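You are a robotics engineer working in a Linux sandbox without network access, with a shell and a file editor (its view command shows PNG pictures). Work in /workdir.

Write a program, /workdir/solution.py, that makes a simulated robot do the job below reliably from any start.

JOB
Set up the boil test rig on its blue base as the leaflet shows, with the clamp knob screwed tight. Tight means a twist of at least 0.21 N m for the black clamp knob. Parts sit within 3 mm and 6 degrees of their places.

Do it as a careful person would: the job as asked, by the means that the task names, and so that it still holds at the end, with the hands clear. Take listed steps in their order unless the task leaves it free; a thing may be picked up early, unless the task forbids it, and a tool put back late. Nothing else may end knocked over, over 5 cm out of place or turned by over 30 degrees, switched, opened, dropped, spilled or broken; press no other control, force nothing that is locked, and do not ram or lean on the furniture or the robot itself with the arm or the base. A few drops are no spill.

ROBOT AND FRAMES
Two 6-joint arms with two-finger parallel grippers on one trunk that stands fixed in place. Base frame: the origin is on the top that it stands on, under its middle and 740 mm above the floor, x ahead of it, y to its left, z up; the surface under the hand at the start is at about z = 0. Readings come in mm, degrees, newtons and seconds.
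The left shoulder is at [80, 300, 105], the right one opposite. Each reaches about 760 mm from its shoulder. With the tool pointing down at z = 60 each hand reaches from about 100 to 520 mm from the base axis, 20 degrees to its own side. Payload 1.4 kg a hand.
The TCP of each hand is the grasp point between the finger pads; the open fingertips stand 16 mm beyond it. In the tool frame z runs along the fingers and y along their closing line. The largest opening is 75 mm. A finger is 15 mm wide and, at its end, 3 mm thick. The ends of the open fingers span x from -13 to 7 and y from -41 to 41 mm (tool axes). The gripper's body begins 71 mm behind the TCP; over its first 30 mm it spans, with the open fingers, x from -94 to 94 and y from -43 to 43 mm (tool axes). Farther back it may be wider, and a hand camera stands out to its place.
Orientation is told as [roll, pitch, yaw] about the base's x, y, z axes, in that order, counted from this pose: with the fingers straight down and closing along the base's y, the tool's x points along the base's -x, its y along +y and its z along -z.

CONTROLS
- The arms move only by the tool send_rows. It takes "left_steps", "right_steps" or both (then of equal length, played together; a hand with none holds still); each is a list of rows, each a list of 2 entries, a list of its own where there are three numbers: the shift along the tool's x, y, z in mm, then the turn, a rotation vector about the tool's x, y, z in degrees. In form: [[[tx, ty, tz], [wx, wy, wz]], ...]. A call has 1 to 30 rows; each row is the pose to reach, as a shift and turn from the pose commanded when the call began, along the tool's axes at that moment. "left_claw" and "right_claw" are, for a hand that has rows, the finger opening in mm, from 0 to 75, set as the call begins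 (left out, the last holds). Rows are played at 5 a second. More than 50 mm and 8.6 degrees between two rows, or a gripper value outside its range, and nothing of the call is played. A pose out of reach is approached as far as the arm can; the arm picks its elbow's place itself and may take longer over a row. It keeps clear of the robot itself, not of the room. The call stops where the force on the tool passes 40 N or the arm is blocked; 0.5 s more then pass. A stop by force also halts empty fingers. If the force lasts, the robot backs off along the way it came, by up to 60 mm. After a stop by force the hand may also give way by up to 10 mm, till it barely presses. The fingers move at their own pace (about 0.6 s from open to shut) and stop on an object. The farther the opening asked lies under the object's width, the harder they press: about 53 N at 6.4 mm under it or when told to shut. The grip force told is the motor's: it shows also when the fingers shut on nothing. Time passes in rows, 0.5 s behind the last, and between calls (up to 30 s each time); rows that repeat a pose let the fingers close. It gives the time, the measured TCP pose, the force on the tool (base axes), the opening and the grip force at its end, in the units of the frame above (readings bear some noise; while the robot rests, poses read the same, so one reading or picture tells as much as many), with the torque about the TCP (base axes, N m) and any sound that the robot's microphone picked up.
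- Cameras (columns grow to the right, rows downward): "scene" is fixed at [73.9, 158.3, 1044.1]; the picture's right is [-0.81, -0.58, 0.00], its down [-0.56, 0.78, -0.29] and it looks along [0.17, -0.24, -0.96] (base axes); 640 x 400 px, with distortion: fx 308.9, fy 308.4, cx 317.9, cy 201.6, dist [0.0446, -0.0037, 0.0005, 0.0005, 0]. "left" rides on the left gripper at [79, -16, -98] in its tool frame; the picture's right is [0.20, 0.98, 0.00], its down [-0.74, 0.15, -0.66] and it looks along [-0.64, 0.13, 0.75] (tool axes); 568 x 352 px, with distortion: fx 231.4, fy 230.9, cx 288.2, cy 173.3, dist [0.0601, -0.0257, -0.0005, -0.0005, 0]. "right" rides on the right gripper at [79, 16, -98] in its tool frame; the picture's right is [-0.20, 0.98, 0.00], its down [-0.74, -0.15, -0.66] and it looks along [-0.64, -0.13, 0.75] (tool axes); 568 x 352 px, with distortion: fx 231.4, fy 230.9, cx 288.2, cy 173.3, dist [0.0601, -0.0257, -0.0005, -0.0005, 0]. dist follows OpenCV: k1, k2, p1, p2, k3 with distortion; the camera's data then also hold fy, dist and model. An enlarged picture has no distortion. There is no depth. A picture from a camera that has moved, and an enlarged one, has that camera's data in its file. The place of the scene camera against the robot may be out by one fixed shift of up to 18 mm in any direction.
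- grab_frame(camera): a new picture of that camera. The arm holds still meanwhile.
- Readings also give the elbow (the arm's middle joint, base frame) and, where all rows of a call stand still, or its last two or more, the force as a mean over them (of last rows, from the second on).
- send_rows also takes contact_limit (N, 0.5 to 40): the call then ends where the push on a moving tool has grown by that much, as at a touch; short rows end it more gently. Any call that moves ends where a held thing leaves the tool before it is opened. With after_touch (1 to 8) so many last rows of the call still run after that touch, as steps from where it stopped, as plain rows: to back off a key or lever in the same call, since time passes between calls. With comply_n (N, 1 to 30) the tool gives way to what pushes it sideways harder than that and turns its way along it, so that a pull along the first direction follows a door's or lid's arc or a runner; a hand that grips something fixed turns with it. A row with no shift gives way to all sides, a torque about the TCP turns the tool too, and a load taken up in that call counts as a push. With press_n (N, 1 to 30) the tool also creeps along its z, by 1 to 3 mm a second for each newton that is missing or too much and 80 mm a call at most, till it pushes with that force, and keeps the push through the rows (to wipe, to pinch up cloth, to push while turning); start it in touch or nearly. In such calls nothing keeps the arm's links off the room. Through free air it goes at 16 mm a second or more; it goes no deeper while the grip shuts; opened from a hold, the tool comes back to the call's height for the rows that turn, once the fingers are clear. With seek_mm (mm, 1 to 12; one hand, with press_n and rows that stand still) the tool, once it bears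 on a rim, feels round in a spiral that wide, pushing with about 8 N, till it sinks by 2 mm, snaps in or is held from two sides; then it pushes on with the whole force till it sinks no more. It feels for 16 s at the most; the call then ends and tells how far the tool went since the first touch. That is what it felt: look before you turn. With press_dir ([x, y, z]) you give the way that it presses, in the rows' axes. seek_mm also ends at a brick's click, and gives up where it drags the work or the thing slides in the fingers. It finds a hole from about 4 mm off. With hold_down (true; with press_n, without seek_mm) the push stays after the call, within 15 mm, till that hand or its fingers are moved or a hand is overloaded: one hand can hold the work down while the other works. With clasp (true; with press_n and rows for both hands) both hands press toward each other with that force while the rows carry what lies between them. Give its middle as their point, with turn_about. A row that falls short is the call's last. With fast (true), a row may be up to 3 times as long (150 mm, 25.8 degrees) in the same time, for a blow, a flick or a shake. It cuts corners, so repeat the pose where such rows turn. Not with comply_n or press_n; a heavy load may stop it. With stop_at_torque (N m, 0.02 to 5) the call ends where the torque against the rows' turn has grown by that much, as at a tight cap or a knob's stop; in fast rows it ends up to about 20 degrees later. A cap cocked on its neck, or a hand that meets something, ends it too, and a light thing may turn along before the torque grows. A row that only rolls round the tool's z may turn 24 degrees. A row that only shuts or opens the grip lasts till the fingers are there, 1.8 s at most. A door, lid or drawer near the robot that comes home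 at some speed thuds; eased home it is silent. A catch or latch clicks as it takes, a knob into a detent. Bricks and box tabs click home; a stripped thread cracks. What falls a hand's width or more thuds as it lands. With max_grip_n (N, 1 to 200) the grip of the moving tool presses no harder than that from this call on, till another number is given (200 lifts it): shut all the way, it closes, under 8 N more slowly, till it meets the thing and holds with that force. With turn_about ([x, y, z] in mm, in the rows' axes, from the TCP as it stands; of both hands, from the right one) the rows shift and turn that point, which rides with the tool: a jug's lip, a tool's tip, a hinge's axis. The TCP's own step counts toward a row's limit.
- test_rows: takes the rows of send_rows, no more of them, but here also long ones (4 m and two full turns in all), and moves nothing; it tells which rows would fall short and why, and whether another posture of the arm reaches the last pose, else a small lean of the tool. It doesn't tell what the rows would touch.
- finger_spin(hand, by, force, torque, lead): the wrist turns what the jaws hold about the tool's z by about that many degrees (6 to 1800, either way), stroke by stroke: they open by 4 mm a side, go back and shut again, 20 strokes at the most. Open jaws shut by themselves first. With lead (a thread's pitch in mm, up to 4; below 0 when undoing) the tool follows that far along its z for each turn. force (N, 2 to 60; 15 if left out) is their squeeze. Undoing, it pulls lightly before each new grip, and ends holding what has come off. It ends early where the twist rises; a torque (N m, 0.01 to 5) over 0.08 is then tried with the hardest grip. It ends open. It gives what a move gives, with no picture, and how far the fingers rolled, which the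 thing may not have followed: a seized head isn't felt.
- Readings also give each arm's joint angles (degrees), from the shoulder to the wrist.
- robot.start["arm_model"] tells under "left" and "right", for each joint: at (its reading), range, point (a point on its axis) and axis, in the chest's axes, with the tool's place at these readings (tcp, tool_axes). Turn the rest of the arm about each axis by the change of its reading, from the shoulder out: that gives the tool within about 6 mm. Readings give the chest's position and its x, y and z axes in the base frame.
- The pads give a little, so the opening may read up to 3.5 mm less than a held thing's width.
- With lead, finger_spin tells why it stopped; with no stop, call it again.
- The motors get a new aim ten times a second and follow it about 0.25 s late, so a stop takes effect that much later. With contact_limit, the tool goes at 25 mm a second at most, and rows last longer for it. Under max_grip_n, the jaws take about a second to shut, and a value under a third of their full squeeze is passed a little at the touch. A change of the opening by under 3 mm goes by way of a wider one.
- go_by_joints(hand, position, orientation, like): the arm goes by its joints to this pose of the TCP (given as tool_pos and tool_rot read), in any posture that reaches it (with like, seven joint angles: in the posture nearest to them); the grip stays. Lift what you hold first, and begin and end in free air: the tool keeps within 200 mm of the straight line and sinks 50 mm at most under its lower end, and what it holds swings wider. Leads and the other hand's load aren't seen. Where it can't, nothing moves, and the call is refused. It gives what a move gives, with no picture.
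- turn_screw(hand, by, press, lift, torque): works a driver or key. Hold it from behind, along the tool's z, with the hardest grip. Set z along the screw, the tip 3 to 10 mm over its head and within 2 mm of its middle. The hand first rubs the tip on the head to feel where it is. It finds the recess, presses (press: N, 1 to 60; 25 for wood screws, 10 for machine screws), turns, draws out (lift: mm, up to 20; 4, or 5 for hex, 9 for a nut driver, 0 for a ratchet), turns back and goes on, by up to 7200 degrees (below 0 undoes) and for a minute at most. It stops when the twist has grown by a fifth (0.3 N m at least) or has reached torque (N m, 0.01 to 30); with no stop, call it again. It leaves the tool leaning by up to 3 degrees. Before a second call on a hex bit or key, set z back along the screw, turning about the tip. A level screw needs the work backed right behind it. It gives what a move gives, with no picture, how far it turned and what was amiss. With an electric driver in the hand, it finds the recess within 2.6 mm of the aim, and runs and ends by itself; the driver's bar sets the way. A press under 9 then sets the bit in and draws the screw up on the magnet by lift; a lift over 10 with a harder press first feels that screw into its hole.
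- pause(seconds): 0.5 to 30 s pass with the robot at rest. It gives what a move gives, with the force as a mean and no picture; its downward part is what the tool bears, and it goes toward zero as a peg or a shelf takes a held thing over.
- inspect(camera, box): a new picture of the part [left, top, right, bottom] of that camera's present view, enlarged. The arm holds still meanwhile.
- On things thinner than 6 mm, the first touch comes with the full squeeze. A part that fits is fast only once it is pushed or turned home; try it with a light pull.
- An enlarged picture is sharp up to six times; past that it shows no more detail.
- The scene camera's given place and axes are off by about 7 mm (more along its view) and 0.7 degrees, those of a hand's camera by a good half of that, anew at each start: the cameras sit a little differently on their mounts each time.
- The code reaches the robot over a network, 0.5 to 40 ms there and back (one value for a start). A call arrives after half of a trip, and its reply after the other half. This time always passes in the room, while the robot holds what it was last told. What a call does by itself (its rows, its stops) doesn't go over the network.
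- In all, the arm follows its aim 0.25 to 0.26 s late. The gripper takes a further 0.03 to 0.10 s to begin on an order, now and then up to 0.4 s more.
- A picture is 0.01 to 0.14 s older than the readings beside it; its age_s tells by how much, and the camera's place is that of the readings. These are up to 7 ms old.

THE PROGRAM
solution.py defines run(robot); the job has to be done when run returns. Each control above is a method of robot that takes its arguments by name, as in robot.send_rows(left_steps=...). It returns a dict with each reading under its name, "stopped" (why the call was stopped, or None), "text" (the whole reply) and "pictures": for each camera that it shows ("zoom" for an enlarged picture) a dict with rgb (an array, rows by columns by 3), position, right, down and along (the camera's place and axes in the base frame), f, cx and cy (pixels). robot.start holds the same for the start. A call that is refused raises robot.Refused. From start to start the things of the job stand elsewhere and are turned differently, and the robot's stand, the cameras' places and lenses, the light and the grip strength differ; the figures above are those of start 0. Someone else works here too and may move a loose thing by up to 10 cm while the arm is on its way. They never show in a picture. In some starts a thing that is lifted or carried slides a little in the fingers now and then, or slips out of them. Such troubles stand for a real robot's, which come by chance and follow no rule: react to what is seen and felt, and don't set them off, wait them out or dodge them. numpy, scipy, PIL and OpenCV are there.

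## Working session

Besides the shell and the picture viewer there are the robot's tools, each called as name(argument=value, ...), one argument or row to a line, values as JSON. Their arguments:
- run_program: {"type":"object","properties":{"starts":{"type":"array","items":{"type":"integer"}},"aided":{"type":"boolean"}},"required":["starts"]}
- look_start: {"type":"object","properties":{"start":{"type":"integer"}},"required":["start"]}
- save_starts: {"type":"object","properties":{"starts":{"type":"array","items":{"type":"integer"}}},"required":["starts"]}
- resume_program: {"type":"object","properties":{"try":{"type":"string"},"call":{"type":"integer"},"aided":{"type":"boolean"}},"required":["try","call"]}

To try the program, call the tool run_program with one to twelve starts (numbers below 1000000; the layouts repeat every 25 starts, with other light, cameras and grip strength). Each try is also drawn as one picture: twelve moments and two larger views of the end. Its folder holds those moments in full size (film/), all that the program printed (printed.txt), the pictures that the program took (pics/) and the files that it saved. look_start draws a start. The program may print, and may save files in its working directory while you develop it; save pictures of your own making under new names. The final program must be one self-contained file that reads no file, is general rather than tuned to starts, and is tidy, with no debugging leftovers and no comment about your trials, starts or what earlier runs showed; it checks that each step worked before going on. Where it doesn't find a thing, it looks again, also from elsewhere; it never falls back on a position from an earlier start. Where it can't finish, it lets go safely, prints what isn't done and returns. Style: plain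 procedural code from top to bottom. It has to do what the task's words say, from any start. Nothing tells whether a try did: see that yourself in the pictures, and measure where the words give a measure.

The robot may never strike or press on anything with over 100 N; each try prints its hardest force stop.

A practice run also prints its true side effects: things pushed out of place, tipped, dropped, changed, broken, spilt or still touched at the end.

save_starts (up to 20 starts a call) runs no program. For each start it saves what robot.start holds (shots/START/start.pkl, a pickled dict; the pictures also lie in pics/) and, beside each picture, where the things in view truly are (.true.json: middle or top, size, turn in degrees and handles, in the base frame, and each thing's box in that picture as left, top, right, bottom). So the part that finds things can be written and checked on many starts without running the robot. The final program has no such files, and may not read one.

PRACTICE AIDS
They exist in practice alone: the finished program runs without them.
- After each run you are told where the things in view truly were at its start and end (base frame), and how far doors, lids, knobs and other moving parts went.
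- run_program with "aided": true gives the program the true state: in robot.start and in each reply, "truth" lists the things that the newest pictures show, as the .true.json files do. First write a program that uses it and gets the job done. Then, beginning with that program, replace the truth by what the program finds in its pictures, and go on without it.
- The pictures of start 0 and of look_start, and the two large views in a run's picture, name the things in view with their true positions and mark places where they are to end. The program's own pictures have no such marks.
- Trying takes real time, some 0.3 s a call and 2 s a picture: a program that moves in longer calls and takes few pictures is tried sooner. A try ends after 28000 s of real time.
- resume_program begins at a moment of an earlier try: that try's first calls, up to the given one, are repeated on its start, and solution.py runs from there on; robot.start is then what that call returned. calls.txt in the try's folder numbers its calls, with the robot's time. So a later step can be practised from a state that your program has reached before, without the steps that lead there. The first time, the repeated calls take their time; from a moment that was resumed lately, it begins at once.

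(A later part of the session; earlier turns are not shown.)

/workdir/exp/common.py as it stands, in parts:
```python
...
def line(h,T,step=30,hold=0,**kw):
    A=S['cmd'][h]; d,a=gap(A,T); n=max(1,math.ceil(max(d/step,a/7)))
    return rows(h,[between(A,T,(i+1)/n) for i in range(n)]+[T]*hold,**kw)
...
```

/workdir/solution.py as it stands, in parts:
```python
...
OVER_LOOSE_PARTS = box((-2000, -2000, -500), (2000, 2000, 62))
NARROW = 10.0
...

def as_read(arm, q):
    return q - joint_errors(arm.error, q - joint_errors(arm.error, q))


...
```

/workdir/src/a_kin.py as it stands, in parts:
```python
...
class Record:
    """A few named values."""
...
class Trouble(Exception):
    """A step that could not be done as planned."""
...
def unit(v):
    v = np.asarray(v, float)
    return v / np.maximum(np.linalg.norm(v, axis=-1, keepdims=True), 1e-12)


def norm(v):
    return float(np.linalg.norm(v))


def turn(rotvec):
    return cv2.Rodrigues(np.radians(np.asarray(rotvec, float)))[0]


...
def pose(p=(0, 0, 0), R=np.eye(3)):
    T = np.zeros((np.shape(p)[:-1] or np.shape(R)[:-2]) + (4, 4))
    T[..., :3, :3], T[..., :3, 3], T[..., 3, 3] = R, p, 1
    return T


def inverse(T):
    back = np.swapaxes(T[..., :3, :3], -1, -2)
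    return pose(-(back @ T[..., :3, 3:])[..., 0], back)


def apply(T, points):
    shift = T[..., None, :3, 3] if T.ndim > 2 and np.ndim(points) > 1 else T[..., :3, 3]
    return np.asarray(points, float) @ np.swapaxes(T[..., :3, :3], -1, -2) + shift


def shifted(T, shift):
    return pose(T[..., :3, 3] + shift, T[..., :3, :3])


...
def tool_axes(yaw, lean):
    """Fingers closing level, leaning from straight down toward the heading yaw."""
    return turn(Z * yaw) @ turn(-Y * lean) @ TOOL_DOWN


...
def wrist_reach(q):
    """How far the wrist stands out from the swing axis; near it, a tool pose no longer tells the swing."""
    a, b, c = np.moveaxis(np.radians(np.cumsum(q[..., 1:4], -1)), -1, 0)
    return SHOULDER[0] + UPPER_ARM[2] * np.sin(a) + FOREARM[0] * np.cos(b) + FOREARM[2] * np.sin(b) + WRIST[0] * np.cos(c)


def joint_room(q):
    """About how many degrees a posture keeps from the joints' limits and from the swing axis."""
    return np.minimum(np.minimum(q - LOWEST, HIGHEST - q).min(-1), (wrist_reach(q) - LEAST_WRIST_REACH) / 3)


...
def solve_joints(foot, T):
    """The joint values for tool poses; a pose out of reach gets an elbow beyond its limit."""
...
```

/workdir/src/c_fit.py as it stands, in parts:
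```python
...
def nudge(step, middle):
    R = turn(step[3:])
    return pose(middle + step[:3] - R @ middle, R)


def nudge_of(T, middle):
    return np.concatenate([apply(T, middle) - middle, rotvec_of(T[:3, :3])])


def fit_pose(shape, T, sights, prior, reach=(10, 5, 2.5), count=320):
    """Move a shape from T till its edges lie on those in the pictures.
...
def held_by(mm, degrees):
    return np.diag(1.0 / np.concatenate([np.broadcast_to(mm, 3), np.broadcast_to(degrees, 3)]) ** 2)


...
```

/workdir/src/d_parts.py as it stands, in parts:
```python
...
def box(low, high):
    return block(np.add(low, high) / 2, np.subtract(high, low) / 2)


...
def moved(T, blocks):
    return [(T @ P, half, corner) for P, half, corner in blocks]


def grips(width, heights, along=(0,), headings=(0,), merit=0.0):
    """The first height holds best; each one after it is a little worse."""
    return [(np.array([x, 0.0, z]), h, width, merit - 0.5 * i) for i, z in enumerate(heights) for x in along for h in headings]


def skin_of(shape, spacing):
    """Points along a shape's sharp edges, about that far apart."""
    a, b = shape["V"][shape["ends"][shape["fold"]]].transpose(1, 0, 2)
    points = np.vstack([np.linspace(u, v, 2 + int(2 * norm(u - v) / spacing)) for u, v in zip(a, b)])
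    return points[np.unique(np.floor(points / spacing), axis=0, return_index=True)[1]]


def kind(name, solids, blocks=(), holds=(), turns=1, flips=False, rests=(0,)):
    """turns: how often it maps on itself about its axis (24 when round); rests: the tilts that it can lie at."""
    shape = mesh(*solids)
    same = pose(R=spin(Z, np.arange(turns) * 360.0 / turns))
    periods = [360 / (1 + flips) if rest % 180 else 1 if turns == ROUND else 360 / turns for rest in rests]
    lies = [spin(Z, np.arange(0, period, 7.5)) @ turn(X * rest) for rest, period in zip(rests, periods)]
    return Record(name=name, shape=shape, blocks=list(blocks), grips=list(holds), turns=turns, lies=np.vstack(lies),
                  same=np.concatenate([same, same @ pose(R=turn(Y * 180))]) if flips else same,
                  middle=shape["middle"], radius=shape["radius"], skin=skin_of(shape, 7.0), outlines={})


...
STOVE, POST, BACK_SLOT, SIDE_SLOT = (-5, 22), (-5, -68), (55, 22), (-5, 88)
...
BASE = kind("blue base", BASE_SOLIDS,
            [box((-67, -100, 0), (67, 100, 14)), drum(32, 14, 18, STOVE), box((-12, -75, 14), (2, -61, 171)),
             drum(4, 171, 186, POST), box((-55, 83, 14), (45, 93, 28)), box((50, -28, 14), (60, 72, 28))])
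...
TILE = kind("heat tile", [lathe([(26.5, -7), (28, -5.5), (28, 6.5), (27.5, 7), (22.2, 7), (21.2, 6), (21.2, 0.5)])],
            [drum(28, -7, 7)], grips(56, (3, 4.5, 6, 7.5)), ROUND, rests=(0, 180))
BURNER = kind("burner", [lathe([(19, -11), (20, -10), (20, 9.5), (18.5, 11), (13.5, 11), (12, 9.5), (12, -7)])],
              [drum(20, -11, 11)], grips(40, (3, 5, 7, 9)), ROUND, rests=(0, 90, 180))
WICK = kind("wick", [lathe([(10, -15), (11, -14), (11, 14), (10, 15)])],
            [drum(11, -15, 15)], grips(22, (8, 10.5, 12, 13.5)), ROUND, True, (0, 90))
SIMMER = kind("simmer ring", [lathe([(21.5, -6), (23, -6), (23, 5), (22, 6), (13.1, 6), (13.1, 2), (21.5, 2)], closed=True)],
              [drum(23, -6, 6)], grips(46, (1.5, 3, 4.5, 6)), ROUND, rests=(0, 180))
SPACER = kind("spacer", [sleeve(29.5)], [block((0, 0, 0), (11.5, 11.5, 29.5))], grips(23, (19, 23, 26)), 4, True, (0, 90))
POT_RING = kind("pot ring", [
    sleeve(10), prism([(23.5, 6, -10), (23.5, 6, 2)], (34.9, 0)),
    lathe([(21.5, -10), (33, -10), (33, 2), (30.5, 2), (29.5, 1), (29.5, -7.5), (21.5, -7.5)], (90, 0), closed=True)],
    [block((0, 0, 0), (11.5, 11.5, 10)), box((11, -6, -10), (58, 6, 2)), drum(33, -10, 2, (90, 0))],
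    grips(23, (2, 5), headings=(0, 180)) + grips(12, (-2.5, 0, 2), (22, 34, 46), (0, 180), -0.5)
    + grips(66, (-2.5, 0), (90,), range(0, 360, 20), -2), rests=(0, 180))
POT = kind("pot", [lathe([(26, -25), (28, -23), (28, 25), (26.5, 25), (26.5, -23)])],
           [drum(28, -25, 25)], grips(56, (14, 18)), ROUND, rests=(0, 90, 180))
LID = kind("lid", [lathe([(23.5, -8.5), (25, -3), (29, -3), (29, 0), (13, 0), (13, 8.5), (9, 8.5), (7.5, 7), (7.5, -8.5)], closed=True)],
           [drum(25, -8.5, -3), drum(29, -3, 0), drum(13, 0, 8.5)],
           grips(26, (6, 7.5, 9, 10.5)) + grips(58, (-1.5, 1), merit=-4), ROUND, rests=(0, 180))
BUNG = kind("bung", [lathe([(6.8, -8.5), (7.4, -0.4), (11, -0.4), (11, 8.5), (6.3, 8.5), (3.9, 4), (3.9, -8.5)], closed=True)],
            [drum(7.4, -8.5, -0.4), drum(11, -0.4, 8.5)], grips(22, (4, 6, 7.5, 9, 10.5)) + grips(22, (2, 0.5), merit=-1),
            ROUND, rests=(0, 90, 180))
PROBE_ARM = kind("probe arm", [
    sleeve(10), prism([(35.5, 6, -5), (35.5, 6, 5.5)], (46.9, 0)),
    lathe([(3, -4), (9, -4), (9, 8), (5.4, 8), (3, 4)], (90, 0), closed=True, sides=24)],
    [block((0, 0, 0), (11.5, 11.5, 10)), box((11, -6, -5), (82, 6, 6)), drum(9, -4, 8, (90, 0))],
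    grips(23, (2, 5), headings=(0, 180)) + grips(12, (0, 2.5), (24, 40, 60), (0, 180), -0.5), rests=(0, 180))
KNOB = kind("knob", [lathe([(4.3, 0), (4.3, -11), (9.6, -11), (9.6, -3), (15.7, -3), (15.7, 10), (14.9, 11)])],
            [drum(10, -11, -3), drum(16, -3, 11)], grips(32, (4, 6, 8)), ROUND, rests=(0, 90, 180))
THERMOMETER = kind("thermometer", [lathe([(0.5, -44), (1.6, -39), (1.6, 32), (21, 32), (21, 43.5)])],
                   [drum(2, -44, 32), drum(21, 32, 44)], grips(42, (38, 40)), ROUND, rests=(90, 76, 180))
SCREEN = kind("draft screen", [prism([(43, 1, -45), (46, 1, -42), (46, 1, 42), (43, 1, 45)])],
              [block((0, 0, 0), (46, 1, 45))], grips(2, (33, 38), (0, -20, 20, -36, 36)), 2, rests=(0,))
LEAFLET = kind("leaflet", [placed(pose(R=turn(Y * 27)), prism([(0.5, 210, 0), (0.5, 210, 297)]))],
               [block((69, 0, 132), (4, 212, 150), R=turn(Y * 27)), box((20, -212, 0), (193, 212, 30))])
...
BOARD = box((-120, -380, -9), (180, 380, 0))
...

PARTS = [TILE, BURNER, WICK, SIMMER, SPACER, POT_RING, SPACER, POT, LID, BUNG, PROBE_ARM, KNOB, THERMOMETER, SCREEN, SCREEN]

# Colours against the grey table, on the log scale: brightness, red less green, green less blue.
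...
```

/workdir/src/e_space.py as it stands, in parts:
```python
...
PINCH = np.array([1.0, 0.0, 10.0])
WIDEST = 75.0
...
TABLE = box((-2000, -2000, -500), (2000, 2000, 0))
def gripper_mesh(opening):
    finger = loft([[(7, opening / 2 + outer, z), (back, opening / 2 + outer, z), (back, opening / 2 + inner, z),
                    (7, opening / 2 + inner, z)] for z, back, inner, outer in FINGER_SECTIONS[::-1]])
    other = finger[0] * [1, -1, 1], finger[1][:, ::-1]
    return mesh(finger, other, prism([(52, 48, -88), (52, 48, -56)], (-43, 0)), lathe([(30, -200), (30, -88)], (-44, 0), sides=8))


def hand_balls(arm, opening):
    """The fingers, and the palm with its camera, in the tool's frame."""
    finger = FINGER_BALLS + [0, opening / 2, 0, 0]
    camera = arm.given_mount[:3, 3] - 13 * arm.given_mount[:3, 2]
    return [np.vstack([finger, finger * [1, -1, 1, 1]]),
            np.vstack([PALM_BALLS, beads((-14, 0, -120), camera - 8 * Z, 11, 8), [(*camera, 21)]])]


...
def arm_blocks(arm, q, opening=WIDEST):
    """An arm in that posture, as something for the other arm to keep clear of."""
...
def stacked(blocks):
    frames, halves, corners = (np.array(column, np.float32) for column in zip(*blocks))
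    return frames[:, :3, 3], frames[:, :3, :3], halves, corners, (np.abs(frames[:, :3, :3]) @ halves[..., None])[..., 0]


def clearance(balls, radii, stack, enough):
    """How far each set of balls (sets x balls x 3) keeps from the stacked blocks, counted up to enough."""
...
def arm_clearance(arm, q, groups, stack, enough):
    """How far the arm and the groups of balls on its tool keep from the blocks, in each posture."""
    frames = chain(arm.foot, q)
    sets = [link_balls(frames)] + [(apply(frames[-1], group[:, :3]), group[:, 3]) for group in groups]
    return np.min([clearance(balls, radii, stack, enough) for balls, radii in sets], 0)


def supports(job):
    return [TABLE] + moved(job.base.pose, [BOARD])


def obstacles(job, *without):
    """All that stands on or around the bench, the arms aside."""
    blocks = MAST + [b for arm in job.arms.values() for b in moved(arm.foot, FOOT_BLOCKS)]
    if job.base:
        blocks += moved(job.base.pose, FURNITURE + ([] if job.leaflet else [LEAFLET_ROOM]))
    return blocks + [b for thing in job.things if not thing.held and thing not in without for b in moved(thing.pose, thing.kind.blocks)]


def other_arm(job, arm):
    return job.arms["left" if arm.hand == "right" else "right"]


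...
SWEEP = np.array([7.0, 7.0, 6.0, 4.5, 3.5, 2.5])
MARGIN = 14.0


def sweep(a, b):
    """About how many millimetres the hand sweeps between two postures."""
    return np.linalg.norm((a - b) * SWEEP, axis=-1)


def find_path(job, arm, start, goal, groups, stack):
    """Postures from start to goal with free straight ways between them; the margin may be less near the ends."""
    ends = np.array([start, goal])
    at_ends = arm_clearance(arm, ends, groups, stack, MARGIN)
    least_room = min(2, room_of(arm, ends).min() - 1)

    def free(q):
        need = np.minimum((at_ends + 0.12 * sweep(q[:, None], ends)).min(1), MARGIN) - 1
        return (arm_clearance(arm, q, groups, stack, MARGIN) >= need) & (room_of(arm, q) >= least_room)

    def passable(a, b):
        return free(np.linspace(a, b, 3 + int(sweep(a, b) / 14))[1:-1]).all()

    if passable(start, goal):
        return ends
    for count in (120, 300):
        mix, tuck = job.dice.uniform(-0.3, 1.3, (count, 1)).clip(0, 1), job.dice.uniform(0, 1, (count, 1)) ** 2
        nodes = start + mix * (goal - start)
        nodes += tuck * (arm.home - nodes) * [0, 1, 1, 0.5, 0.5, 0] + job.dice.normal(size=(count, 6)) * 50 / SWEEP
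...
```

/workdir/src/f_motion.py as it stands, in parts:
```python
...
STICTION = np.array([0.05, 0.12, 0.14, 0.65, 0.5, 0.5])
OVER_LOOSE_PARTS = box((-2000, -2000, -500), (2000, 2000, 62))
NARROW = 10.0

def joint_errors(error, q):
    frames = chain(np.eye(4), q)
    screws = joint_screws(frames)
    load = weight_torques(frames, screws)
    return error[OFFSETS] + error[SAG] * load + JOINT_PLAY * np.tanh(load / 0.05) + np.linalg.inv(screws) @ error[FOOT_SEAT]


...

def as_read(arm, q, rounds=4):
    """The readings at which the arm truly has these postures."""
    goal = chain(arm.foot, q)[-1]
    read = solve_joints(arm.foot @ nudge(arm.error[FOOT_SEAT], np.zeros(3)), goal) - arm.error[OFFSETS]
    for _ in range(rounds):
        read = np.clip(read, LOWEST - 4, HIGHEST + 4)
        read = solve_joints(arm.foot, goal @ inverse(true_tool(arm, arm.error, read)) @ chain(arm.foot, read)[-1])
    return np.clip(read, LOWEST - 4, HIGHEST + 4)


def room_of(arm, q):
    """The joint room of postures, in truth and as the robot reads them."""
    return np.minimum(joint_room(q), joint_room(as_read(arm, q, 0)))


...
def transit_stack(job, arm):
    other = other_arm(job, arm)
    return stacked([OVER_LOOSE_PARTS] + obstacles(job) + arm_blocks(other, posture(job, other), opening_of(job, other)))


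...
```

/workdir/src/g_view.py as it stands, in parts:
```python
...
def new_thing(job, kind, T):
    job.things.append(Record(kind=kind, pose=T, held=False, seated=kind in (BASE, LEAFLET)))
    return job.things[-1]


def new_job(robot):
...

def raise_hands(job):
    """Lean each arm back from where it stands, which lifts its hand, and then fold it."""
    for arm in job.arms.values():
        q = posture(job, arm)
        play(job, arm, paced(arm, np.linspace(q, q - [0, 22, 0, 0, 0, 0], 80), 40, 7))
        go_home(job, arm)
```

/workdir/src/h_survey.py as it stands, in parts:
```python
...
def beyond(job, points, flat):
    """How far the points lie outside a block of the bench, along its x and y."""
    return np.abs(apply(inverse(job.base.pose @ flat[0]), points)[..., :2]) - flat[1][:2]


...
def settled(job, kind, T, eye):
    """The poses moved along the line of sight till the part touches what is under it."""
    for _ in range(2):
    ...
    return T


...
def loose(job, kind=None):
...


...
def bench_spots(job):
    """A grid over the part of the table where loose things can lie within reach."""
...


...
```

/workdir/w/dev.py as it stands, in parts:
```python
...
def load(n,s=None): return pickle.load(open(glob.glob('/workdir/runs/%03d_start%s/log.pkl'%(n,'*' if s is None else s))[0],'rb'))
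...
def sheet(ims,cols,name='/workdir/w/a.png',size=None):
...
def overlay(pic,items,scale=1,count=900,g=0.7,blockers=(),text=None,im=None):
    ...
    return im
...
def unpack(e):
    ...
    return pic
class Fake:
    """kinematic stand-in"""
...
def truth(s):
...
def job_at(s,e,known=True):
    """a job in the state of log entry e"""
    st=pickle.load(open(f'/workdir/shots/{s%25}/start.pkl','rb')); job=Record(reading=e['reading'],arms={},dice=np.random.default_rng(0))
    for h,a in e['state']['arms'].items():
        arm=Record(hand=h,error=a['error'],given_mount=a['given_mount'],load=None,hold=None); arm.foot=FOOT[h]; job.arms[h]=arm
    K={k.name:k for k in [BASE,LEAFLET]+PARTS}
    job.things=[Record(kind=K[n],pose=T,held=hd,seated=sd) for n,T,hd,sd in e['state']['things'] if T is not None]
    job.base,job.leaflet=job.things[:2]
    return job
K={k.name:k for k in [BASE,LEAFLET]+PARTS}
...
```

```bash
cd /workdir && python - <<'EOF'
F='src/f_motion.py'
s=open(F).read()
s=s.replace('''    return np.minimum(joint_room(q), joint_room(as_read(arm, q, 0)))''','''    read = as_read(arm, q)
    return np.where(sweep(read + joint_errors(arm.error, read), q) < 2, np.minimum(joint_room(q), joint_room(read)), -9)''')
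s=s.replace("def as_read(arm, q, rounds=4):","def as_read(arm, q):").replace("for _ in range(rounds):","for _ in range(3):")
open(F,'w').write(s)
EOF
cd w; OMP_NUM_THREADS=1 python v27.py | grep as_read
cat > v28.py <<'EOF'
exec(open('dev.py').read())
DD=pickle.load(open('cal20.pkl','rb')); XS=pickle.load(open('errs.pkl','rb')); ims=[]
for d,x in zip(DD,XS):
    s,h,a=d[:3]; L=[e for e in load(19,s) if e['tag']=='pic' and e['pic']['hand']==h and e['pic']['f']<260][2:12]
    M=a['given_mount']@nudge(x[18:24],np.zeros(3)); op=np.mean([e['state']['arms'][h]['opening'] for e in L])
    m=gripper_mesh(op); m['middle']=PINCH
    f=fit_pose(m,np.eye(4),[(unpack(e),M,[]) for e in L],held_by(5,0.2),(8,4,2),400)
    print(s,h,round(op,1),nudge_of(f.pose,PINCH),round(f.share,2),np.sqrt(np.diag(np.linalg.inv(f.told+held_by(5,.2)))))
    ims.append(overlay(unpack(L[0]),[(m,inverse(M)),(m,inverse(M)@f.pose)],scale=2)[300:,300:900])
sheet(ims,3)
EOF
OMP_NUM_THREADS=1 python v28.py
```

```text
   as_read 11382 0.13 [0.   0.   0.   0.46] [3.04 3.29] 119.23184901800347
   as_read 9825 0.11 [0.01 0.03 0.22 1.79] [3.07 3.56] 119.23184901800347
   as_read 9503 0.11 [0.01 0.05 0.34 1.54] [3.03 3.31] 119.23184901800347
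   as_read 11286 0.12 [0.   0.   0.   0.91] [3.04 3.35] 119.23184901800347
   as_read 10662 0.12 [0.   0.   0.04 1.11] [3.04 3.35] 119.23184901800347
   as_read 10191 0.11 [0.   0.01 0.14 1.64] [3.04 3.3 ] 119.23184901800347
0 left 9.8 [-1.28  0.28 -0.21 -0.25 -0.   -0.45] 0.53 [0.24 0.1  0.27 0.11 0.16 0.16]
0 right 10.2 [-1.01 -0.03 -1.29  0.2  -0.01  0.53] 0.53 [0.23 0.1  0.26 0.1  0.15 0.16]
14 left 10.2 [-1.48 -0.25  0.49 -0.17  0.   -0.48] 0.56 [0.21 0.09 0.21 0.1  0.16 0.15]
14 right 9.8 [-1.2   0.21  0.33  0.43  0.06  0.51] 0.53 [0.23 0.1  0.25 0.1  0.16 0.15]
16 left 9.2 [-0.91  0.31  0.21 -0.23 -0.03 -0.43] 0.55 [0.25 0.09 0.29 0.1  0.16 0.16]
16 right 9.2 [ 0.24  0.23 -3.33  0.43 -0.01  0.56] 0.51 [0.26 0.1  0.31 0.11 0.16 0.16]
```

View /workdir/w/a.png

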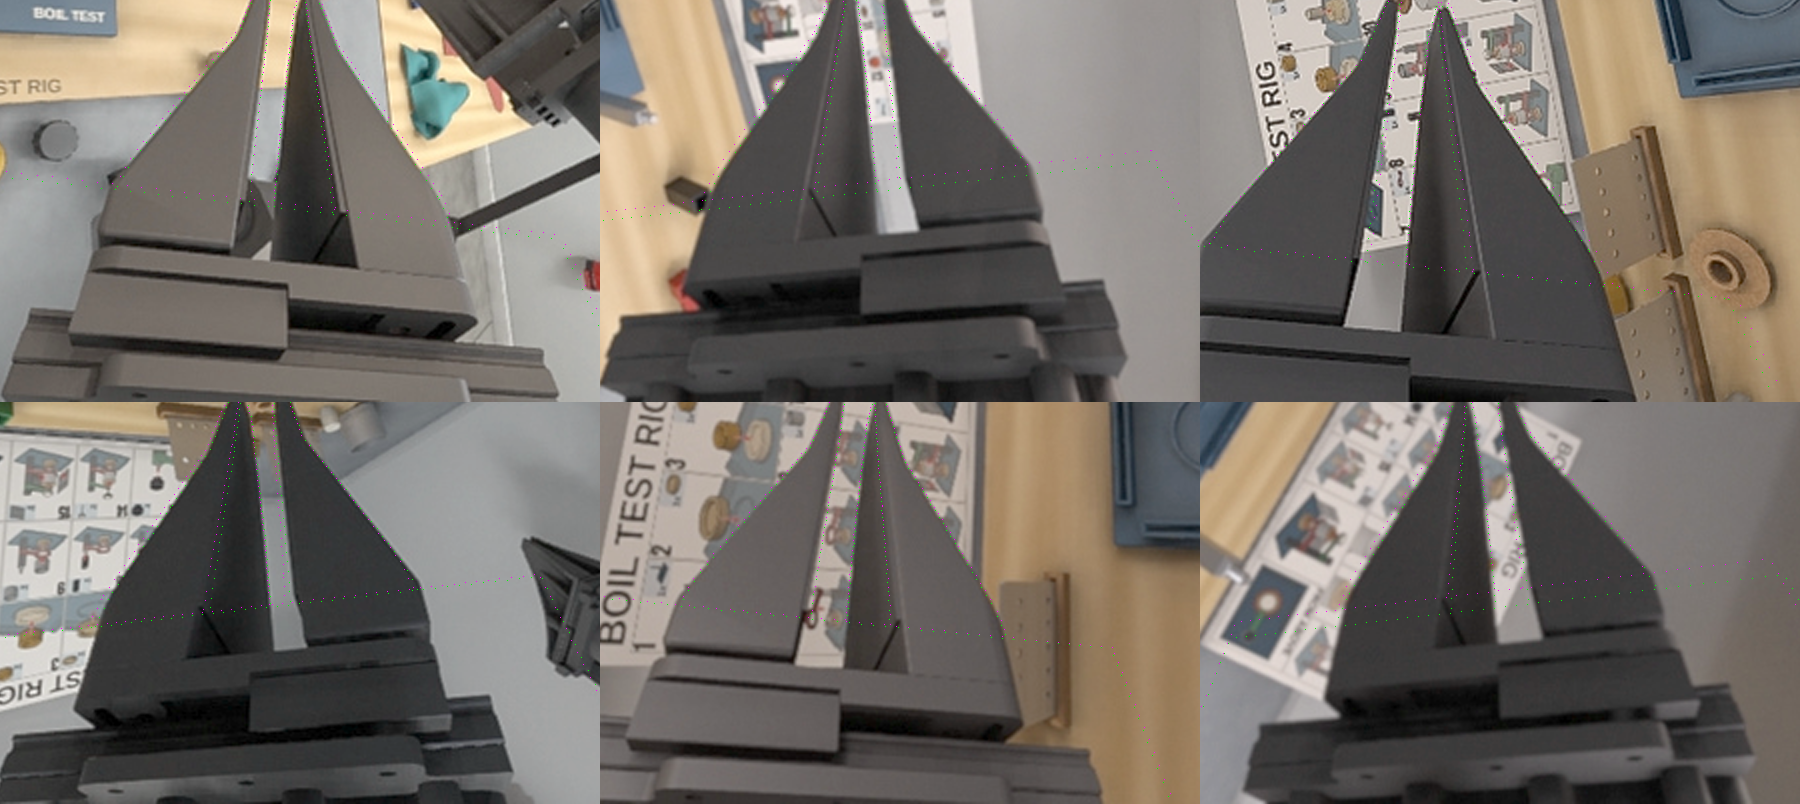

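```bash
cd /workdir && python - <<'EOF'
def sub(f,a,b):
    s=open(f).read(); assert a in s,(f,a); open(f,'w').write(s.replace(a,b,1))
D='src/d_parts.py'
sub(D,'''PARTS = [TILE, BURNER, WICK, SIMMER, SPACER, POT_RING, SPACER, POT, LID, BUNG, PROBE_ARM, KNOB, THERMOMETER, SCREEN, SCREEN]
''','''HOLDERS = [pose((111, y, 45), turn(Z * 90)) for y in (175, 300)]


def step(part, onto, at, entry, yaw=0, drop=0):
    """A part, what takes it, and where; entry is how far it goes in, drop how far it may slide home by itself."""
    return Record(kind=part, onto=onto, seat=pose(at, turn(Z * yaw)), entry=entry, drop=drop, thing=None)


LEAFLET_STEPS = [
    step(TILE, BASE, (*STOVE, 21), 4), step(BURNER, TILE, (0, 0, 11.5), 7), step(WICK, BURNER, (0, 0, 8), 18),
    step(SIMMER, BURNER, (0, 0, 9), 13), step(SPACER, BASE, (*POST, 43.5), 158, drop=40),
    step(POT_RING, BASE, (*POST, 83), 99, 90, 20), step(SPACER, BASE, (*POST, 122.5), 79), step(POT, POT_RING, (90, 0, 17.5), 10),
    step(LID, POT, (0, 0, 28), 6), step(BUNG, LID, (0, 0, 8.9), 8), step(PROBE_ARM, BASE, (*POST, 162), 20, 90),
    step(KNOB, BASE, (*POST, 197), 2), step(THERMOMETER, PROBE_ARM, (90, 0, -24), 76),
    step(SCREEN, BASE, (*BACK_SLOT, 59), 14, 90), step(SCREEN, BASE, (*SIDE_SLOT, 59), 14)]
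''')
sub(D,'Record(name=name, shape=shape, blocks=list(blocks), grips=list(holds), turns=turns, lies=np.vstack(lies),','Record(name=name, solids=solids, shape=shape, blocks=list(blocks), grips=list(holds), rests=rests, lies=np.vstack(lies),')
sub(D,'skin=skin_of(shape, 7.0), outlines={})','skin=skin_of(shape, 7.0), outlines={}, holds={})')
sub('w/dev.py',"K={k.name:k for k in [BASE,LEAFLET]+PARTS}\ndef emulate","PARTS=[st.kind for st in LEAFLET_STEPS]\nK={k.name:k for k in [BASE,LEAFLET]+PARTS}\ndef emulate")
EOF
cat > src/i_plan.py <<'EOF'


# ---------------------------------------------------------------- choosing holds
# A part is taken and set down along an upright line. Where no one hold serves both its place and its seat, it is
# set down on the bench another way round and taken again.

LEANS = np.arange(-180, 180, 7.5)
TAKE_GAP, RELEASE_GAP = 13.0, 6.0
BENCH_RISES = np.array([70.0, 30, 12, 0])
REGRIP_COST = 4.0


def holds_of(arm, kind):
    """All ways to hold a kind: the tool's pose in the part's frame, the width between the pads, and a cost."""
    if arm.hand not in kind.holds:
        found = []
        for point, way, width, merit in kind.grips:
            axes = np.array([tool_axes(way, lean) for lean in LEANS])
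            tools = pose(point - axes @ PINCH, axes)
            fingers, palm = (clearance(apply(tools, balls[:, :3]), balls[:, 3], stacked(kind.blocks), 8) for balls in hand_balls(arm, width + 4))
            found += [(tool, width, -merit) for tool in tools[(fingers > 0.3) & (palm > 6)]]
        kind.holds[arm.hand] = Record(**dict(zip(("tools", "widths", "costs"), map(np.array, zip(*found)))))
    return kind.holds[arm.hand]


def upward(tools):
    """The way that is nearest to straight up and lies along the pads."""
    closing = tools[..., :3, 1]
    return unit(Z - closing[..., 2:] * closing)


def strain(arm, q, opening, stacks):
    """How awkward and how tight these postures are: nothing at best, endless where they cannot be had."""
    fingers, palm = hand_balls(arm, opening)
    under, around = (arm_clearance(arm, q, [fingers, palm + [0, 0, 0, 2]], stack, enough) for stack, enough in zip(stacks, (3, 6)))
    room = room_of(arm, q)
    cost = (np.interp(room, (0.5, 4, 8, 16), (9, 3, 1, 0)) + np.interp(under, (-1, 1, 3), (6, 0.8, 0))
            + np.interp(around, (0, 2, 6), (6, 1.5, 0)) + np.interp(wrist_reach(q), (80, 170), (1.5, 0))
            + np.interp(np.abs(q[:, 4]), (45, 75), (0, 1.5)))
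    return np.where((room > 0.5) & (under > -1) & (around > 0), cost, np.inf)


def ways_at(job, arm, thing, holds, T, rises=BENCH_RISES, spread=TAKE_GAP, drop=0, slant=0.5):
    """For each hold, the best way to have the thing at T or at a pose just like it: cost, tool pose, and the rise left over."""
    other = other_arm(job, arm)
    around = obstacles(job, thing) + arm_blocks(other, other.home, NARROW) + (moved(T, thing.kind.blocks) if spread == TAKE_GAP else [])
    stacks = stacked(supports(job)), stacked(around)
    tools = T @ thing.kind.same[:, None] @ holds.tools
    costs, left = np.full(tools.shape[:2], np.inf), np.zeros(tools.shape[:2])
    upright = (np.abs(tools[..., 2, 1]) < slant) & (tools[..., 2, 2] < 0.1)
    for width in np.unique(holds.widths):
        i, k = np.nonzero(upright & (holds.widths == width))
        q = solve_joints(arm.foot, shifted(tools[i, k, None], rises[:, None] * upward(tools[i, k, None])))
        camera = apply(tools[i, k], arm.given_mount[:3, 3])[:, 2]
        near = (joint_room(q[:, rises >= drop]) > 0.5).all(1) & (camera + drop > 20)
        if near.any():
            i, k, q = i[near], k[near], q[near]
            along = strain(arm, q.reshape(-1, 6), min(width + spread, WIDEST), stacks).reshape(len(q), -1)
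            worst = np.maximum.accumulate(along, 1) + np.where(rises <= drop, 0.08 * rises, np.inf)
            lean = np.degrees(np.arctan2(-tools[i, k, 2, 0], -tools[i, k, 2, 2]))
            costs[i, k] = worst.min(1) + np.abs(lean - 22) / 60 + 3 * np.abs(tools[i, k, 2, 1])
            left[i, k] = rises[worst.argmin(1)]
    best = costs.argmin(0), np.arange(len(holds.widths))
    return Record(costs=costs[best], tools=tools[best], left=left[best])


def seat_of(job, step):
    """Where the step's part belongs, going by the thing that takes it."""
    return next(thing for thing in job.things if thing.seated and thing.kind is step.onto).pose @ step.seat


def ways_to_seat(job, arm, thing, holds, step):
    rises = np.unique(np.r_[0:step.drop + 1:4, 8:step.entry + 10:16, step.entry + 26])[::-1].astype(float)
    return ways_at(job, arm, thing, holds, seat_of(job, step), rises, RELEASE_GAP, step.drop)


def free_spots(job, thing):
    """Level places on the bench with room around them: one between the arms and one before each."""
    spots = bench_spots(job)
    room = clearance(spots[:, None], [0.0], stacked(obstacles(job, thing)), thing.kind.radius + 70)
    level = np.abs(beyond(job, spots, BOARD).max(1)) > thing.kind.radius + 12
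    spots, room = spots[level & (room > thing.kind.radius + 25)], room[level & (room > thing.kind.radius + 25)]
    return [spots[(np.linalg.norm(spots - (270, y, 0), axis=1) - 3 * room).argmin()] for y in (0, 280, -280) if len(spots)]


def stops_for(job, thing):
    """Ways to set the thing down on the bench: its pose as it is let go, and the pose that it tips into."""
    kind, stops = thing.kind, []
    for spot in free_spots(job, thing):
        for rest in kind.rests:
            for yaw in range(0, 360, 30):
                turns = np.array([turn(Z * yaw) @ turn(X * (rest + tilt)) for tilt in ((0, -12, 12) if 90 in kind.rests else (0,))])
                poses = settled(job, kind, pose(spot - turns @ kind.middle, turns), spot + 1e5 * Z)
                stops.append((poses, poses[0]))
    return stops


def cheapest(job, thing, taking, onward):
    """The least cost of taking the thing in one of these ways and going on with that hold, with the arm and the hold."""
    totals = {arm: taking[arm].costs + holds_of(arm, thing.kind).costs + onward[arm] for arm in taking}
    return min(((total.min(), arm, total.argmin()) for arm, total in totals.items()), key=lambda entry: entry[0])


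def ways_of_arms(job, thing, T, **options):
    return {arm: ways_at(job, arm, thing, holds_of(arm, thing.kind), T, **options) for arm in job.arms.values()}


def rate_stops(job, thing, onward):
    """What it costs to finish from each stop on the bench, as (cost, pose), and with each hold by way of such stops."""
    stops = [(ways_of_arms(job, thing, rest, slant=0.1), poses) for poses, rest in stops_for(job, thing)]
    setting = {}
    for _ in range(3):
        rated = sorted(((cheapest(job, thing, taking, onward)[0] + REGRIP_COST + (k > 0), T, taking if k == 0 else None)
                        for taking, poses in stops for k, T in enumerate(poses)), key=lambda entry: entry[0])
        rated = [entry for entry in rated if entry[0] < np.inf]
        for cost, T, ways in rated:
            if T.tobytes() not in setting:
                setting[T.tobytes()] = ways or ways_of_arms(job, thing, T, slant=0.1)
            onward = {arm: np.minimum(costs, cost + setting[T.tobytes()][arm].costs) for arm, costs in onward.items()}
    return [entry[:2] for entry in rated], onward


def plan_take(job, thing, step):
    """The arm, the tool's pose and the width with which to take the thing; notes the stops on the bench, if any are needed."""
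    taking = ways_of_arms(job, thing, thing.pose)
    onward = {arm: ways_to_seat(job, arm, thing, holds_of(arm, thing.kind), step).costs for arm in taking}
    cost, arm, k = cheapest(job, thing, taking, onward)
    job.stops = []
    if cost > 3 * REGRIP_COST:
        job.stops, onward = rate_stops(job, thing, onward)
        cost, arm, k = cheapest(job, thing, taking, onward)
    if cost == np.inf:
        raise Trouble(f"there is no way to take the {thing.kind.name} to its seat")
    return Record(arm=arm, tool=taking[arm].tools[k], width=holds_of(arm, thing.kind).widths[k], cost=cost)
EOF
cd w && python - <<'EOF'
exec(open('dev.py').read())
for s in (1,2,9,10,12,16):
    for t in truth(s):
        if t['kind'] in('spacer','probe arm','thermometer','knob','bung','wick') and (s in(1,)or t['kind']=='thermometer'): print(s,{k:v for k,v in t.items() if k not in('name','box')})
EOF
```

```text
1 {'centre': array([296., 297.,  15.]), 'size': [22.0, 22.0, 30.0], 'yaw': 36.0, 'tilt': 0, 'foot_top_z': [0.0, 30.0], 'kind': 'wick'}
1 {'centre': array([ 163., -264.,   30.]), 'size': [23.0, 23.0, 59.0], 'yaw': 116.0, 'tilt': 0, 'foot_top_z': [0.0, 59.0], 'kind': 'spacer'}
1 {'centre': array([ 381., -357.,   39.]), 'size': [23.0, 23.0, 59.0], 'yaw': -167.0, 'tilt': 0, 'foot_top_z': [9.0, 68.0], 'kind': 'spacer'}
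1 {'centre': array([ 408., -296.,   18.]), 'size': [22.0, 22.0, 17.0], 'yaw': -87.0, 'tilt': 0, 'foot_top_z': [9.0, 26.0], 'kind': 'bung'}
1 {'centre': array([ 275., -513.,   14.]), 'size': [110.0, 23.0, 20.0], 'yaw': 1.0, 'tilt': 27, 'foot_top_z': [-1.0, 29.0], 'kind': 'probe arm'}
1 {'centre': array([ 450., -126.,   30.]), 'size': [42.0, 42.0, 88.0], 'yaw': -17.0, 'tilt': 90, 'foot_top_z': [5.0, 54.0], 'kind': 'thermometer'}
1 {'centre': array([ 101., -472.,   11.]), 'size': [32.0, 32.0, 22.0], 'yaw': -145.0, 'tilt': 0, 'foot_top_z': [0.0, 22.0], 'kind': 'knob'}
2 {'centre': array([180., -67.,  21.]), 'size': [42.0, 42.0, 88.0], 'yaw': -147.0, 'tilt': 90, 'foot_top_z': [0.0, 42.0], 'kind': 'thermometer'}
9 {'centre': array([425., -88.,  30.]), 'size': [42.0, 42.0, 88.0], 'yaw': 159.0, 'tilt': 90, 'foot_top_z': [5.0, 54.0], 'kind': 'thermometer'}
10 {'centre': array([ 397., -128.,   30.]), 'size': [42.0, 42.0, 88.0], 'yaw': 92.0, 'tilt': 90, 'foot_top_z': [5.0, 54.0], 'kind': 'thermometer'}
12 {'centre': array([ 140., -429.,   12.]), 'size': [42.0, 42.0, 88.0], 'yaw': 126.0, 'tilt': 76, 'foot_top_z': [-23.0, 47.0], 'kind': 'thermometer'}
16 {'centre': array([ 178., -254.,   30.]), 'size': [42.0, 42.0, 88.0], 'yaw': 120.0, 'tilt': 90, 'foot_top_z': [5.0, 54.0], 'kind': 'thermometer'}
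```

```bash
cd /workdir/w && cat > v29.py <<'EOF'
exec(open('dev.py').read())
XS=pickle.load(open('errs.pkl','rb'))
def base_of(s):
    for k in range(s%25,30,25):
      for f in glob.glob(f'/workdir/shots/{k}/pics/000_*.true.json'):
        for t in json.load(open(f))['things']:
            if t['name']=='blue rig base': return pose((*t['centre'][:2],9))
def layout(s):
    job=new_job(Fake(s)); B=base_of(s); job.base=new_thing(job,BASE,B); job.leaflet=new_thing(job,LEAFLET,B@pose((203,-30,-9)))
    for i,a in enumerate(job.arms.values()): a.error=XS[(2*s+i)%6]
    park_arms(job) if 'park_arms' in globals() else 0
    for t in truth(s):
        k=K[t['kind']]
        if k is SCREEN: continue
        R=turn(Z*t['yaw'])@turn(X*(0 if t['tilt']<45 else t['tilt']))
        T=settled(job,k,pose(t['centre']-R@k.middle,R),t['centre']+1e5*Z); new_thing(job,k,T)
    for T in HOLDERS: new_thing(job,SCREEN,B@T)
    return job
def lean_of(T): return math.degrees(math.atan2(-T[2,0],-T[2,2]))
if __name__=='__main__':
  for s in map(int,sys.argv[1:]):
    job=layout(s); out=[]
    for st in LEAFLET_STEPS:
        th=loose(job,st.kind); t0=time.time()
        if not th: th=[new_thing(job,st.kind,pose((200,0,50)))]; out.append(st.kind.name[:5]+' ?')
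        else:
          try:
            p=plan_take(job,th[0],st); G=inverse(th[0].pose)@p.tool
            w=ways_to_seat(job,p.arm,th[0],Record(tools=G[None],widths=np.array([p.width])),st)
            out.append('%s %s%.0f/%.0f'%(st.kind.name[:5],p.arm.hand[0],lean_of(p.tool),p.cost)+('v%d'%w.left[0] if w.left[0] else '')+(' VIA(%.0f,%.0fs)'%(w.costs[0],time.time()-t0) if job.stops else ''))
          except Trouble as e: out.append(st.kind.name[:5]+' NONE(%.0fs)'%(time.time()-t0))
        th[0].pose=seat_of(job,st); th[0].seated=True
    print(s,job.base.pose[:2,3].astype(int),'|'.join(out),flush=True)
EOF
time OMP_NUM_THREADS=1 python v29.py 0 1 2
```

```text
0 [ 314 -120] heat  l15/3|burne l22/2|wick l23/3|simme l22/1|space r45/6v40|pot r r30/4|space l60/1|pot r23/0|lid l30/3|bung r23/3|probe r23/7 VIA(inf,3s)|knob r38/1|therm r-0/4|draft l38/1|draft r60/2
1 [ 314 -120] heat  l23/3|burne l23/2|wick l23/3|simme l23/1|space l60/3v20|pot r r22/6 VIA(inf,6s)|space r38/1|pot l30/0|lid r30/3|bung r23/3|probe r-0/11 VIA(inf,3s)|knob r30/1|therm r-38/4|draft l38/1|draft r53/1
2 [314  80] heat  l23/3|burne l22/2|wick l45/7|simme r23/1|space l60/3v20|pot r l45/2|space r45/1|pot r30/0|lid l22/3|bung l23/3|probe r22/5 VIA(inf,3s)|knob r30/1|therm r-0/3|draft r68/9v40 VIA(inf,2s)|draft l45/7v40 VIA(inf,2s)
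real	0m32.158s
user	0m31.915s
sys	0m0.196s
```

```bash
cd /workdir && cat > w/ed.py <<'EOF'
def sub(f,a,b):
    f=[p for p in __import__('glob').glob('/workdir/src/%s_*.py'%f)][0] if len(f)==1 else f
    s=open(f).read(); assert a in s,(f,a); open(f,'w').write(s.replace(a,b,1))
def cut(f,a,b,new):
    """replace from the start of a up to the start of b (b None: to the end)"""
    f=[p for p in __import__('glob').glob('/workdir/src/%s_*.py'%f)][0] if len(f)==1 else f
    s=open(f).read(); i=s.index(a); j=len(s) if b is None else s.index(b,i+1); open(f,'w').write(s[:i]+new+s[j:])
EOF
python - <<'EOF'
exec(open('/workdir/w/ed.py').read())
sub('d','''    grips(23, (2, 5), headings=(0, 180)) + grips(12, (-2.5, 0, 2), (22, 34, 46), (0, 180), -0.5)
    + grips(66, (-2.5, 0), (90,), range(0, 360, 20), -2), rests=(0, 180))''','''    grips(23, (2, 5), headings=(0, 180)) + grips(12, (-2, 0.5), (22, 34), (0, 180), -0.5), rests=(0, 180))''')
sub('d',"grips(12, (0, 2.5), (24, 40, 60), (0, 180), -0.5)","grips(12, (0, 2.5), (24, 40), (0, 180), -0.5)")
sub('i',"BENCH_RISES = np.array([70.0, 30, 12, 0])","BENCH_RISES = np.array([45.0, 25, 12, 0])")
sub('i',"    for spot in free_spots(job, thing):","    for spot in free_spots(job, thing) if kind is not SCREEN else []:")
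cut('e','def find_path','    def passable','''def find_path(job, arm, start, goal, groups, stack):
    """Postures from start to goal with free straight ways between them, high over the bench; near the ends the margins may be less."""
    ends, stacks = np.array([start, goal]), (stack, stacked([OVER_LOOSE_PARTS]))
    at_ends = np.array([arm_clearance(arm, ends, groups, blocks, MARGIN) for blocks in stacks])
    least_room = min(2, room_of(arm, ends).min() - 1)

    def free(q):
        need = np.minimum((at_ends[:, None] + 0.12 * sweep(q[:, None], ends)).min(2), MARGIN) - 1
        return ([arm_clearance(arm, q, groups, blocks, MARGIN) for blocks in stacks] >= need).all(0) & (room_of(arm, q) >= least_room)

''')
sub('e',"MARGIN = 14.0\n","MARGIN = 14.0\nOVER_LOOSE_PARTS = box((-2000, -2000, -500), (2000, 2000, 62))\n")
sub('f',"OVER_LOOSE_PARTS = box((-2000, -2000, -500), (2000, 2000, 62))\n","")
sub('f',"stacked([OVER_LOOSE_PARTS] + obstacles(job) + arm_blocks","stacked(supports(job) + obstacles(job) + arm_blocks")
sub('e',"    return [TABLE] + moved(job.base.pose, [BOARD])","    return [TABLE] + (moved(job.base.pose, [BOARD]) if job.base else [])")
sub('g','def raise_hands','''def park_arms(job):
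    """Turn the arms' homes away from the rig."""
    for arm in job.arms.values():
        side = np.sign(arm.foot[1, 3])
        arm.home[0] = side * np.interp(side * job.base.pose[1, 3], (-60, 180), (0, 50))


def raise_hands''')
EOF
cd w; sed -i "s/p=plan_take(job,th\[0\],st);/th.sort(key=lambda t:safe(job,t,st)); p=plan_take(job,th[0],st);/; s/^def lean_of/def safe(job,t,st):\n    if len(loose(job,st.kind))<2: return 0\n    try: return plan_take(job,t,st).cost\n    except Trouble: return 99\ndef lean_of/" v29.py
export OMP_NUM_THREADS=1; (python v29.py $(seq 0 2 24) > p0.txt & python v29.py $(seq 1 2 24) > p1.txt; wait); cat p0.txt p1.txt | sort -n | sed 's/heat //;s/burne//;s/wick//;s/simme//;s/space/sp/g;s/draft/sc/g;s/VIA(inf,/V(/g;s/| /|/g'
```

```text
0 [ 314 -120]  l23/3|l22/2|l23/3|l22/1|sp l60/3v20|pot r r30/6 V(2s)|sp r45/1|pot r23/0|lid l30/3|bung r23/3|probe r23/6 V(2s)|knob r38/1|therm r-0/3|sc l38/1|sc l38/1
1 [ 314 -120]  l23/3|l23/2|l23/3|l23/1|sp l60/3v20|pot r r22/6 V(2s)|sp r38/1|pot l30/0|lid r30/3|bung r23/3|probe r7/12 V(2s)|knob r30/0|therm r-38/4|sc l38/1|sc r53/1
2 [314  80]  l23/3|l22/2|l45/7|l23/1|sp l60/3v20|pot r l45/2|sp r45/1|pot r30/0|lid l22/3|bung l23/3|probe r30/5|knob r30/1|therm r-8/2|sc l-23/3|sc r60/2
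4 [314  80]  l23/3|l22/2|l23/3|l23/0|sp r60/3v20|pot r r23/6 V(2s)|sp r38/7|pot r30/0|lid l23/3|bung r30/3|probe r22/5 V(2s)|knob l30/0|therm r-8/2|sc l-23/3|sc r60/3
6 [ 314 -120]  l23/3|l23/2|l23/3|l23/1|sp r60/3v12|pot r r23/6 V(2s)|sp r30/6|pot l30/0|lid r30/3|bung r23/3|probe r38/9 V(2s)|knob r38/1|therm r-38/2|sc l38/1|sc l38/1
8 [314  80]  l23/3|r23/2|?|l30/1|sp r60/3v20|pot r l45/2|sp r45/1|pot l23/0|lid l23/3|bung r30/3|probe l38/1|knob r38/1|therm r8/6 V(6s)|sc l-23/3|sc r60/2Traceback (most recent call last):
  File "/workdir/w/v29.py", line 26, in <module>
    job=layout(s); out=[]
  File "/workdir/w/v29.py", line 9, in layout
    job=new_job(Fake(s)); B=base_of(s); job.base=new_thing(job,BASE,B); job.leaflet=new_thing(job,LEAFLET,B@pose((203,-30,-9)))
                                                                                                          ~^~~~~~~~~~~~~~~~~~~
ValueError: matmul: Input operand 0 does not have enough dimensions (has 0, gufunc core with signature (n?,k),(k,m?)->(n?,m?) requires 1)
Traceback (most recent call last):
  File "/workdir/w/v29.py", line 26, in <module>
    job=layout(s); out=[]
  File "/workdir/w/v29.py", line 9, in layout
    job=new_job(Fake(s)); B=base_of(s); job.base=new_thing(job,BASE,B); job.leaflet=new_thing(job,LEAFLET,B@pose((203,-30,-9)))
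                                                                                                          ~^~~~~~~~~~~~~~~~~~~
ValueError: matmul: Input operand 0 does not have enough dimensions (has 0, gufunc core with signature (n?,k),(k,m?)->(n?,m?) requires 1)
```

```bash
cd /workdir/w && python - <<'EOF'
exec(open('ed.py').read())
sub('v29.py',"def layout(s):","""    for k in range(s%25,30,25):
      for f in glob.glob(f'/workdir/shots/{k}/pics/000_*.true.json'):
        for t in json.load(open(f))['things']:
            if t['name']=='boil test rig board': return pose((t['centre'][0]-30,t['centre'][1],9))
    c=min((t['centre'] for t in truth(s) if t['kind']=='draft screen'),key=lambda c:c[1]); return pose((c[0]-111,c[1]-175,9))
def layout(s):""")
EOF
export OMP_NUM_THREADS=1; (python v29.py $(seq 10 2 24) > p0.txt & python v29.py $(seq 3 2 24) > p1.txt; wait); cat p0.txt p1.txt | sort -n | sed 's/heat //;s/burne//;s/wick//;s/simme//;s/space/sp/g;s/draft/sc/g;s/VIA(inf,/V(/g;s/| /|/g'
```

```text
3 [314 180]  l23/3|l23/2|l23/3|l23/1|sp r60/3v20|pot r l38/7 V(2s)|sp l45/1|pot r53/1|lid l23/3|bung l23/3|probe r45/1|knob l45/1|therm r-23/2|sc l38/2|sc l7/4
5 [314  80]  l23/3|l-7/3|l23/3|l23/1|sp l60/3v20|pot r l-0/7 V(2s)|sp l45/1|pot l23/0|lid l23/3|bung l23/3|probe r38/5 V(2s)|knob r38/1|therm r-38/2|sc l-23/3|sc r60/2
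7 [314  80]  l23/3|l23/2|l23/3|l23/1|sp r60/3v20|pot r l30/8v125 V(2s)|sp r45/1|pot l22/0|lid l23/3|bung r30/3|probe r23/5 V(2s)|knob r38/1|therm r-30/3|sc l-23/3|sc r60/3
9 [314 180]  l-0/3|l7/2|l23/3|l23/1|sp l60/3v20|pot r l45/4|sp l53/1|pot l23/0|lid l23/3|bung l23/3|probe r23/5 V(2s)|knob l-15/2|therm l-30/2|sc l38/2|sc l7/4
10 [314  80]  l23/3|l23/2|l15/3|l23/1|sp r68/3|pot r r15/9 V(2s)|sp r-0/3|pot l23/0|lid l23/3|bung r30/3|probe r-7/6 V(2s)|knob l30/0|therm r0/4|sc l-23/3|sc r60/3
11 [314 130]  l23/3|r38/2|l23/3|l23/1|sp r-23/2v8|pot r r23/6 V(2s)|sp l45/1|pot ?|lid l23/3|bung r38/3|probe l38/1|knob l30/0|therm r-38/2|sc l38/2|sc l7/4
12 [ 314 -120]  l23/3|l22/2|l23/3|l23/1|sp l60/3v20|pot r NONE(1s)|sp r38/8|pot l30/0|lid r23/3|bung r30/3|probe r38/7 V(2s)|knob r38/1|therm r-9/2|sc l38/1|sc l38/1
13 [ 314 -120]  r23/3|l23/2|l23/3|l23/1|sp l60/3v20|pot r r7/18 V(2s)|sp r38/1|pot l30/0|lid r23/3|bung r22/3|probe r45/3|knob r30/0|therm r-23/2|sc l38/1|sc r53/1
14 [ 314 -120]  l23/3|l23/2|l30/3|l23/1|sp r-30/4v20|pot r r45/13 V(2s)|sp r38/1|pot l30/0|lid l30/3|bung r23/3|probe r45/3|knob r30/0|therm r-15/2|sc l38/1|sc r53/1
15 [ 314 -120]  l23/3|l23/2|l23/3|l23/1|sp l60/3v20|pot r r30/6 V(2s)|sp r45/1|pot r22/0|lid l30/3|bung r22/3|probe r23/6 V(2s)|knob r38/1|therm r-38/7|sc l38/1|sc l38/1
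16 [314 -20]  l23/3|l23/2|l23/3|r23/1|sp r-22/2|pot r r23/8 V(2s)|sp r-38/5|pot r45/1|lid l23/3|bung r45/15 V(58s)|probe r38/5 V(2s)|knob ?|therm l-15/2|sc l38/2|sc r68/3
17 [264  80]  ?|r45/2|l30/3|l23/1|sp r60/3v20|pot r r7/9 V(1s)|sp r38/1|pot l23/0|lid l23/3|bung r23/3|probe r30/3|knob r38/1|therm l-22/3|sc l-23/3|sc r60/2
18 [314 -20]  l23/3|l22/2|l-0/3|r23/1|sp l60/3v20|pot r r53/3v12|sp l45/1|pot l23/0|lid r30/3|bung r23/3|probe NONE(2s)|knob r38/1|therm r0/4|sc l38/2|sc l7/5
19 [314  80]  l23/3|?|l15/3|l22/1|sp r68/2|pot r r53/2v12|sp l45/1|pot l22/0|lid l22/3|bung l23/3|probe r30/2|knob l30/0|therm r38/10|sc l-23/3|sc r60/3
20 [314  30]  l23/3|r38/2|l23/3|l23/1|sp l60/3v20|pot r r23/6 V(2s)|sp r45/1|pot l22/0|lid l23/3|bung r23/3|probe r30/10|knob r30/0|therm r-30/4|sc l38/3|sc l7/4
21 [314 -20]  l23/3|l23/2|l22/3|r23/1|sp l60/3v20|pot r r-38/4|sp NONE(9s)|pot l23/0|lid l23/3|bung r23/3|probe r45/2|knob r38/1|therm r-38/3|sc l38/2|sc l7/5
22 [314 130]  l23/3|l23/2|l-0/3|l22/1|sp r60/3v20|pot r r45/4v20|sp r45/1|pot l30/0|lid l23/3|bung ?|probe l38/1|knob l30/0|therm r-30/2|sc l38/2|sc l7/4
23 [314  80]  l23/3|l23/2|?|l23/1|sp r60/3v20|pot r r45/6v20|sp r45/1|pot l23/1|lid l23/3|bung r30/3|probe r7/5 V(2s)|knob l30/0|therm r-38/2|sc l-23/3|sc r60/2
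24 [ 314 -120]  l23/3|l23/2|l22/3|l22/1|sp r60/4v20|pot r r30/6 V(2s)|sp r38/3|pot l30/0|lid l30/3|bung r23/3|probe r23/6 V(2s)|knob r38/1|therm r30/7|sc l38/1|sc l38/1
```

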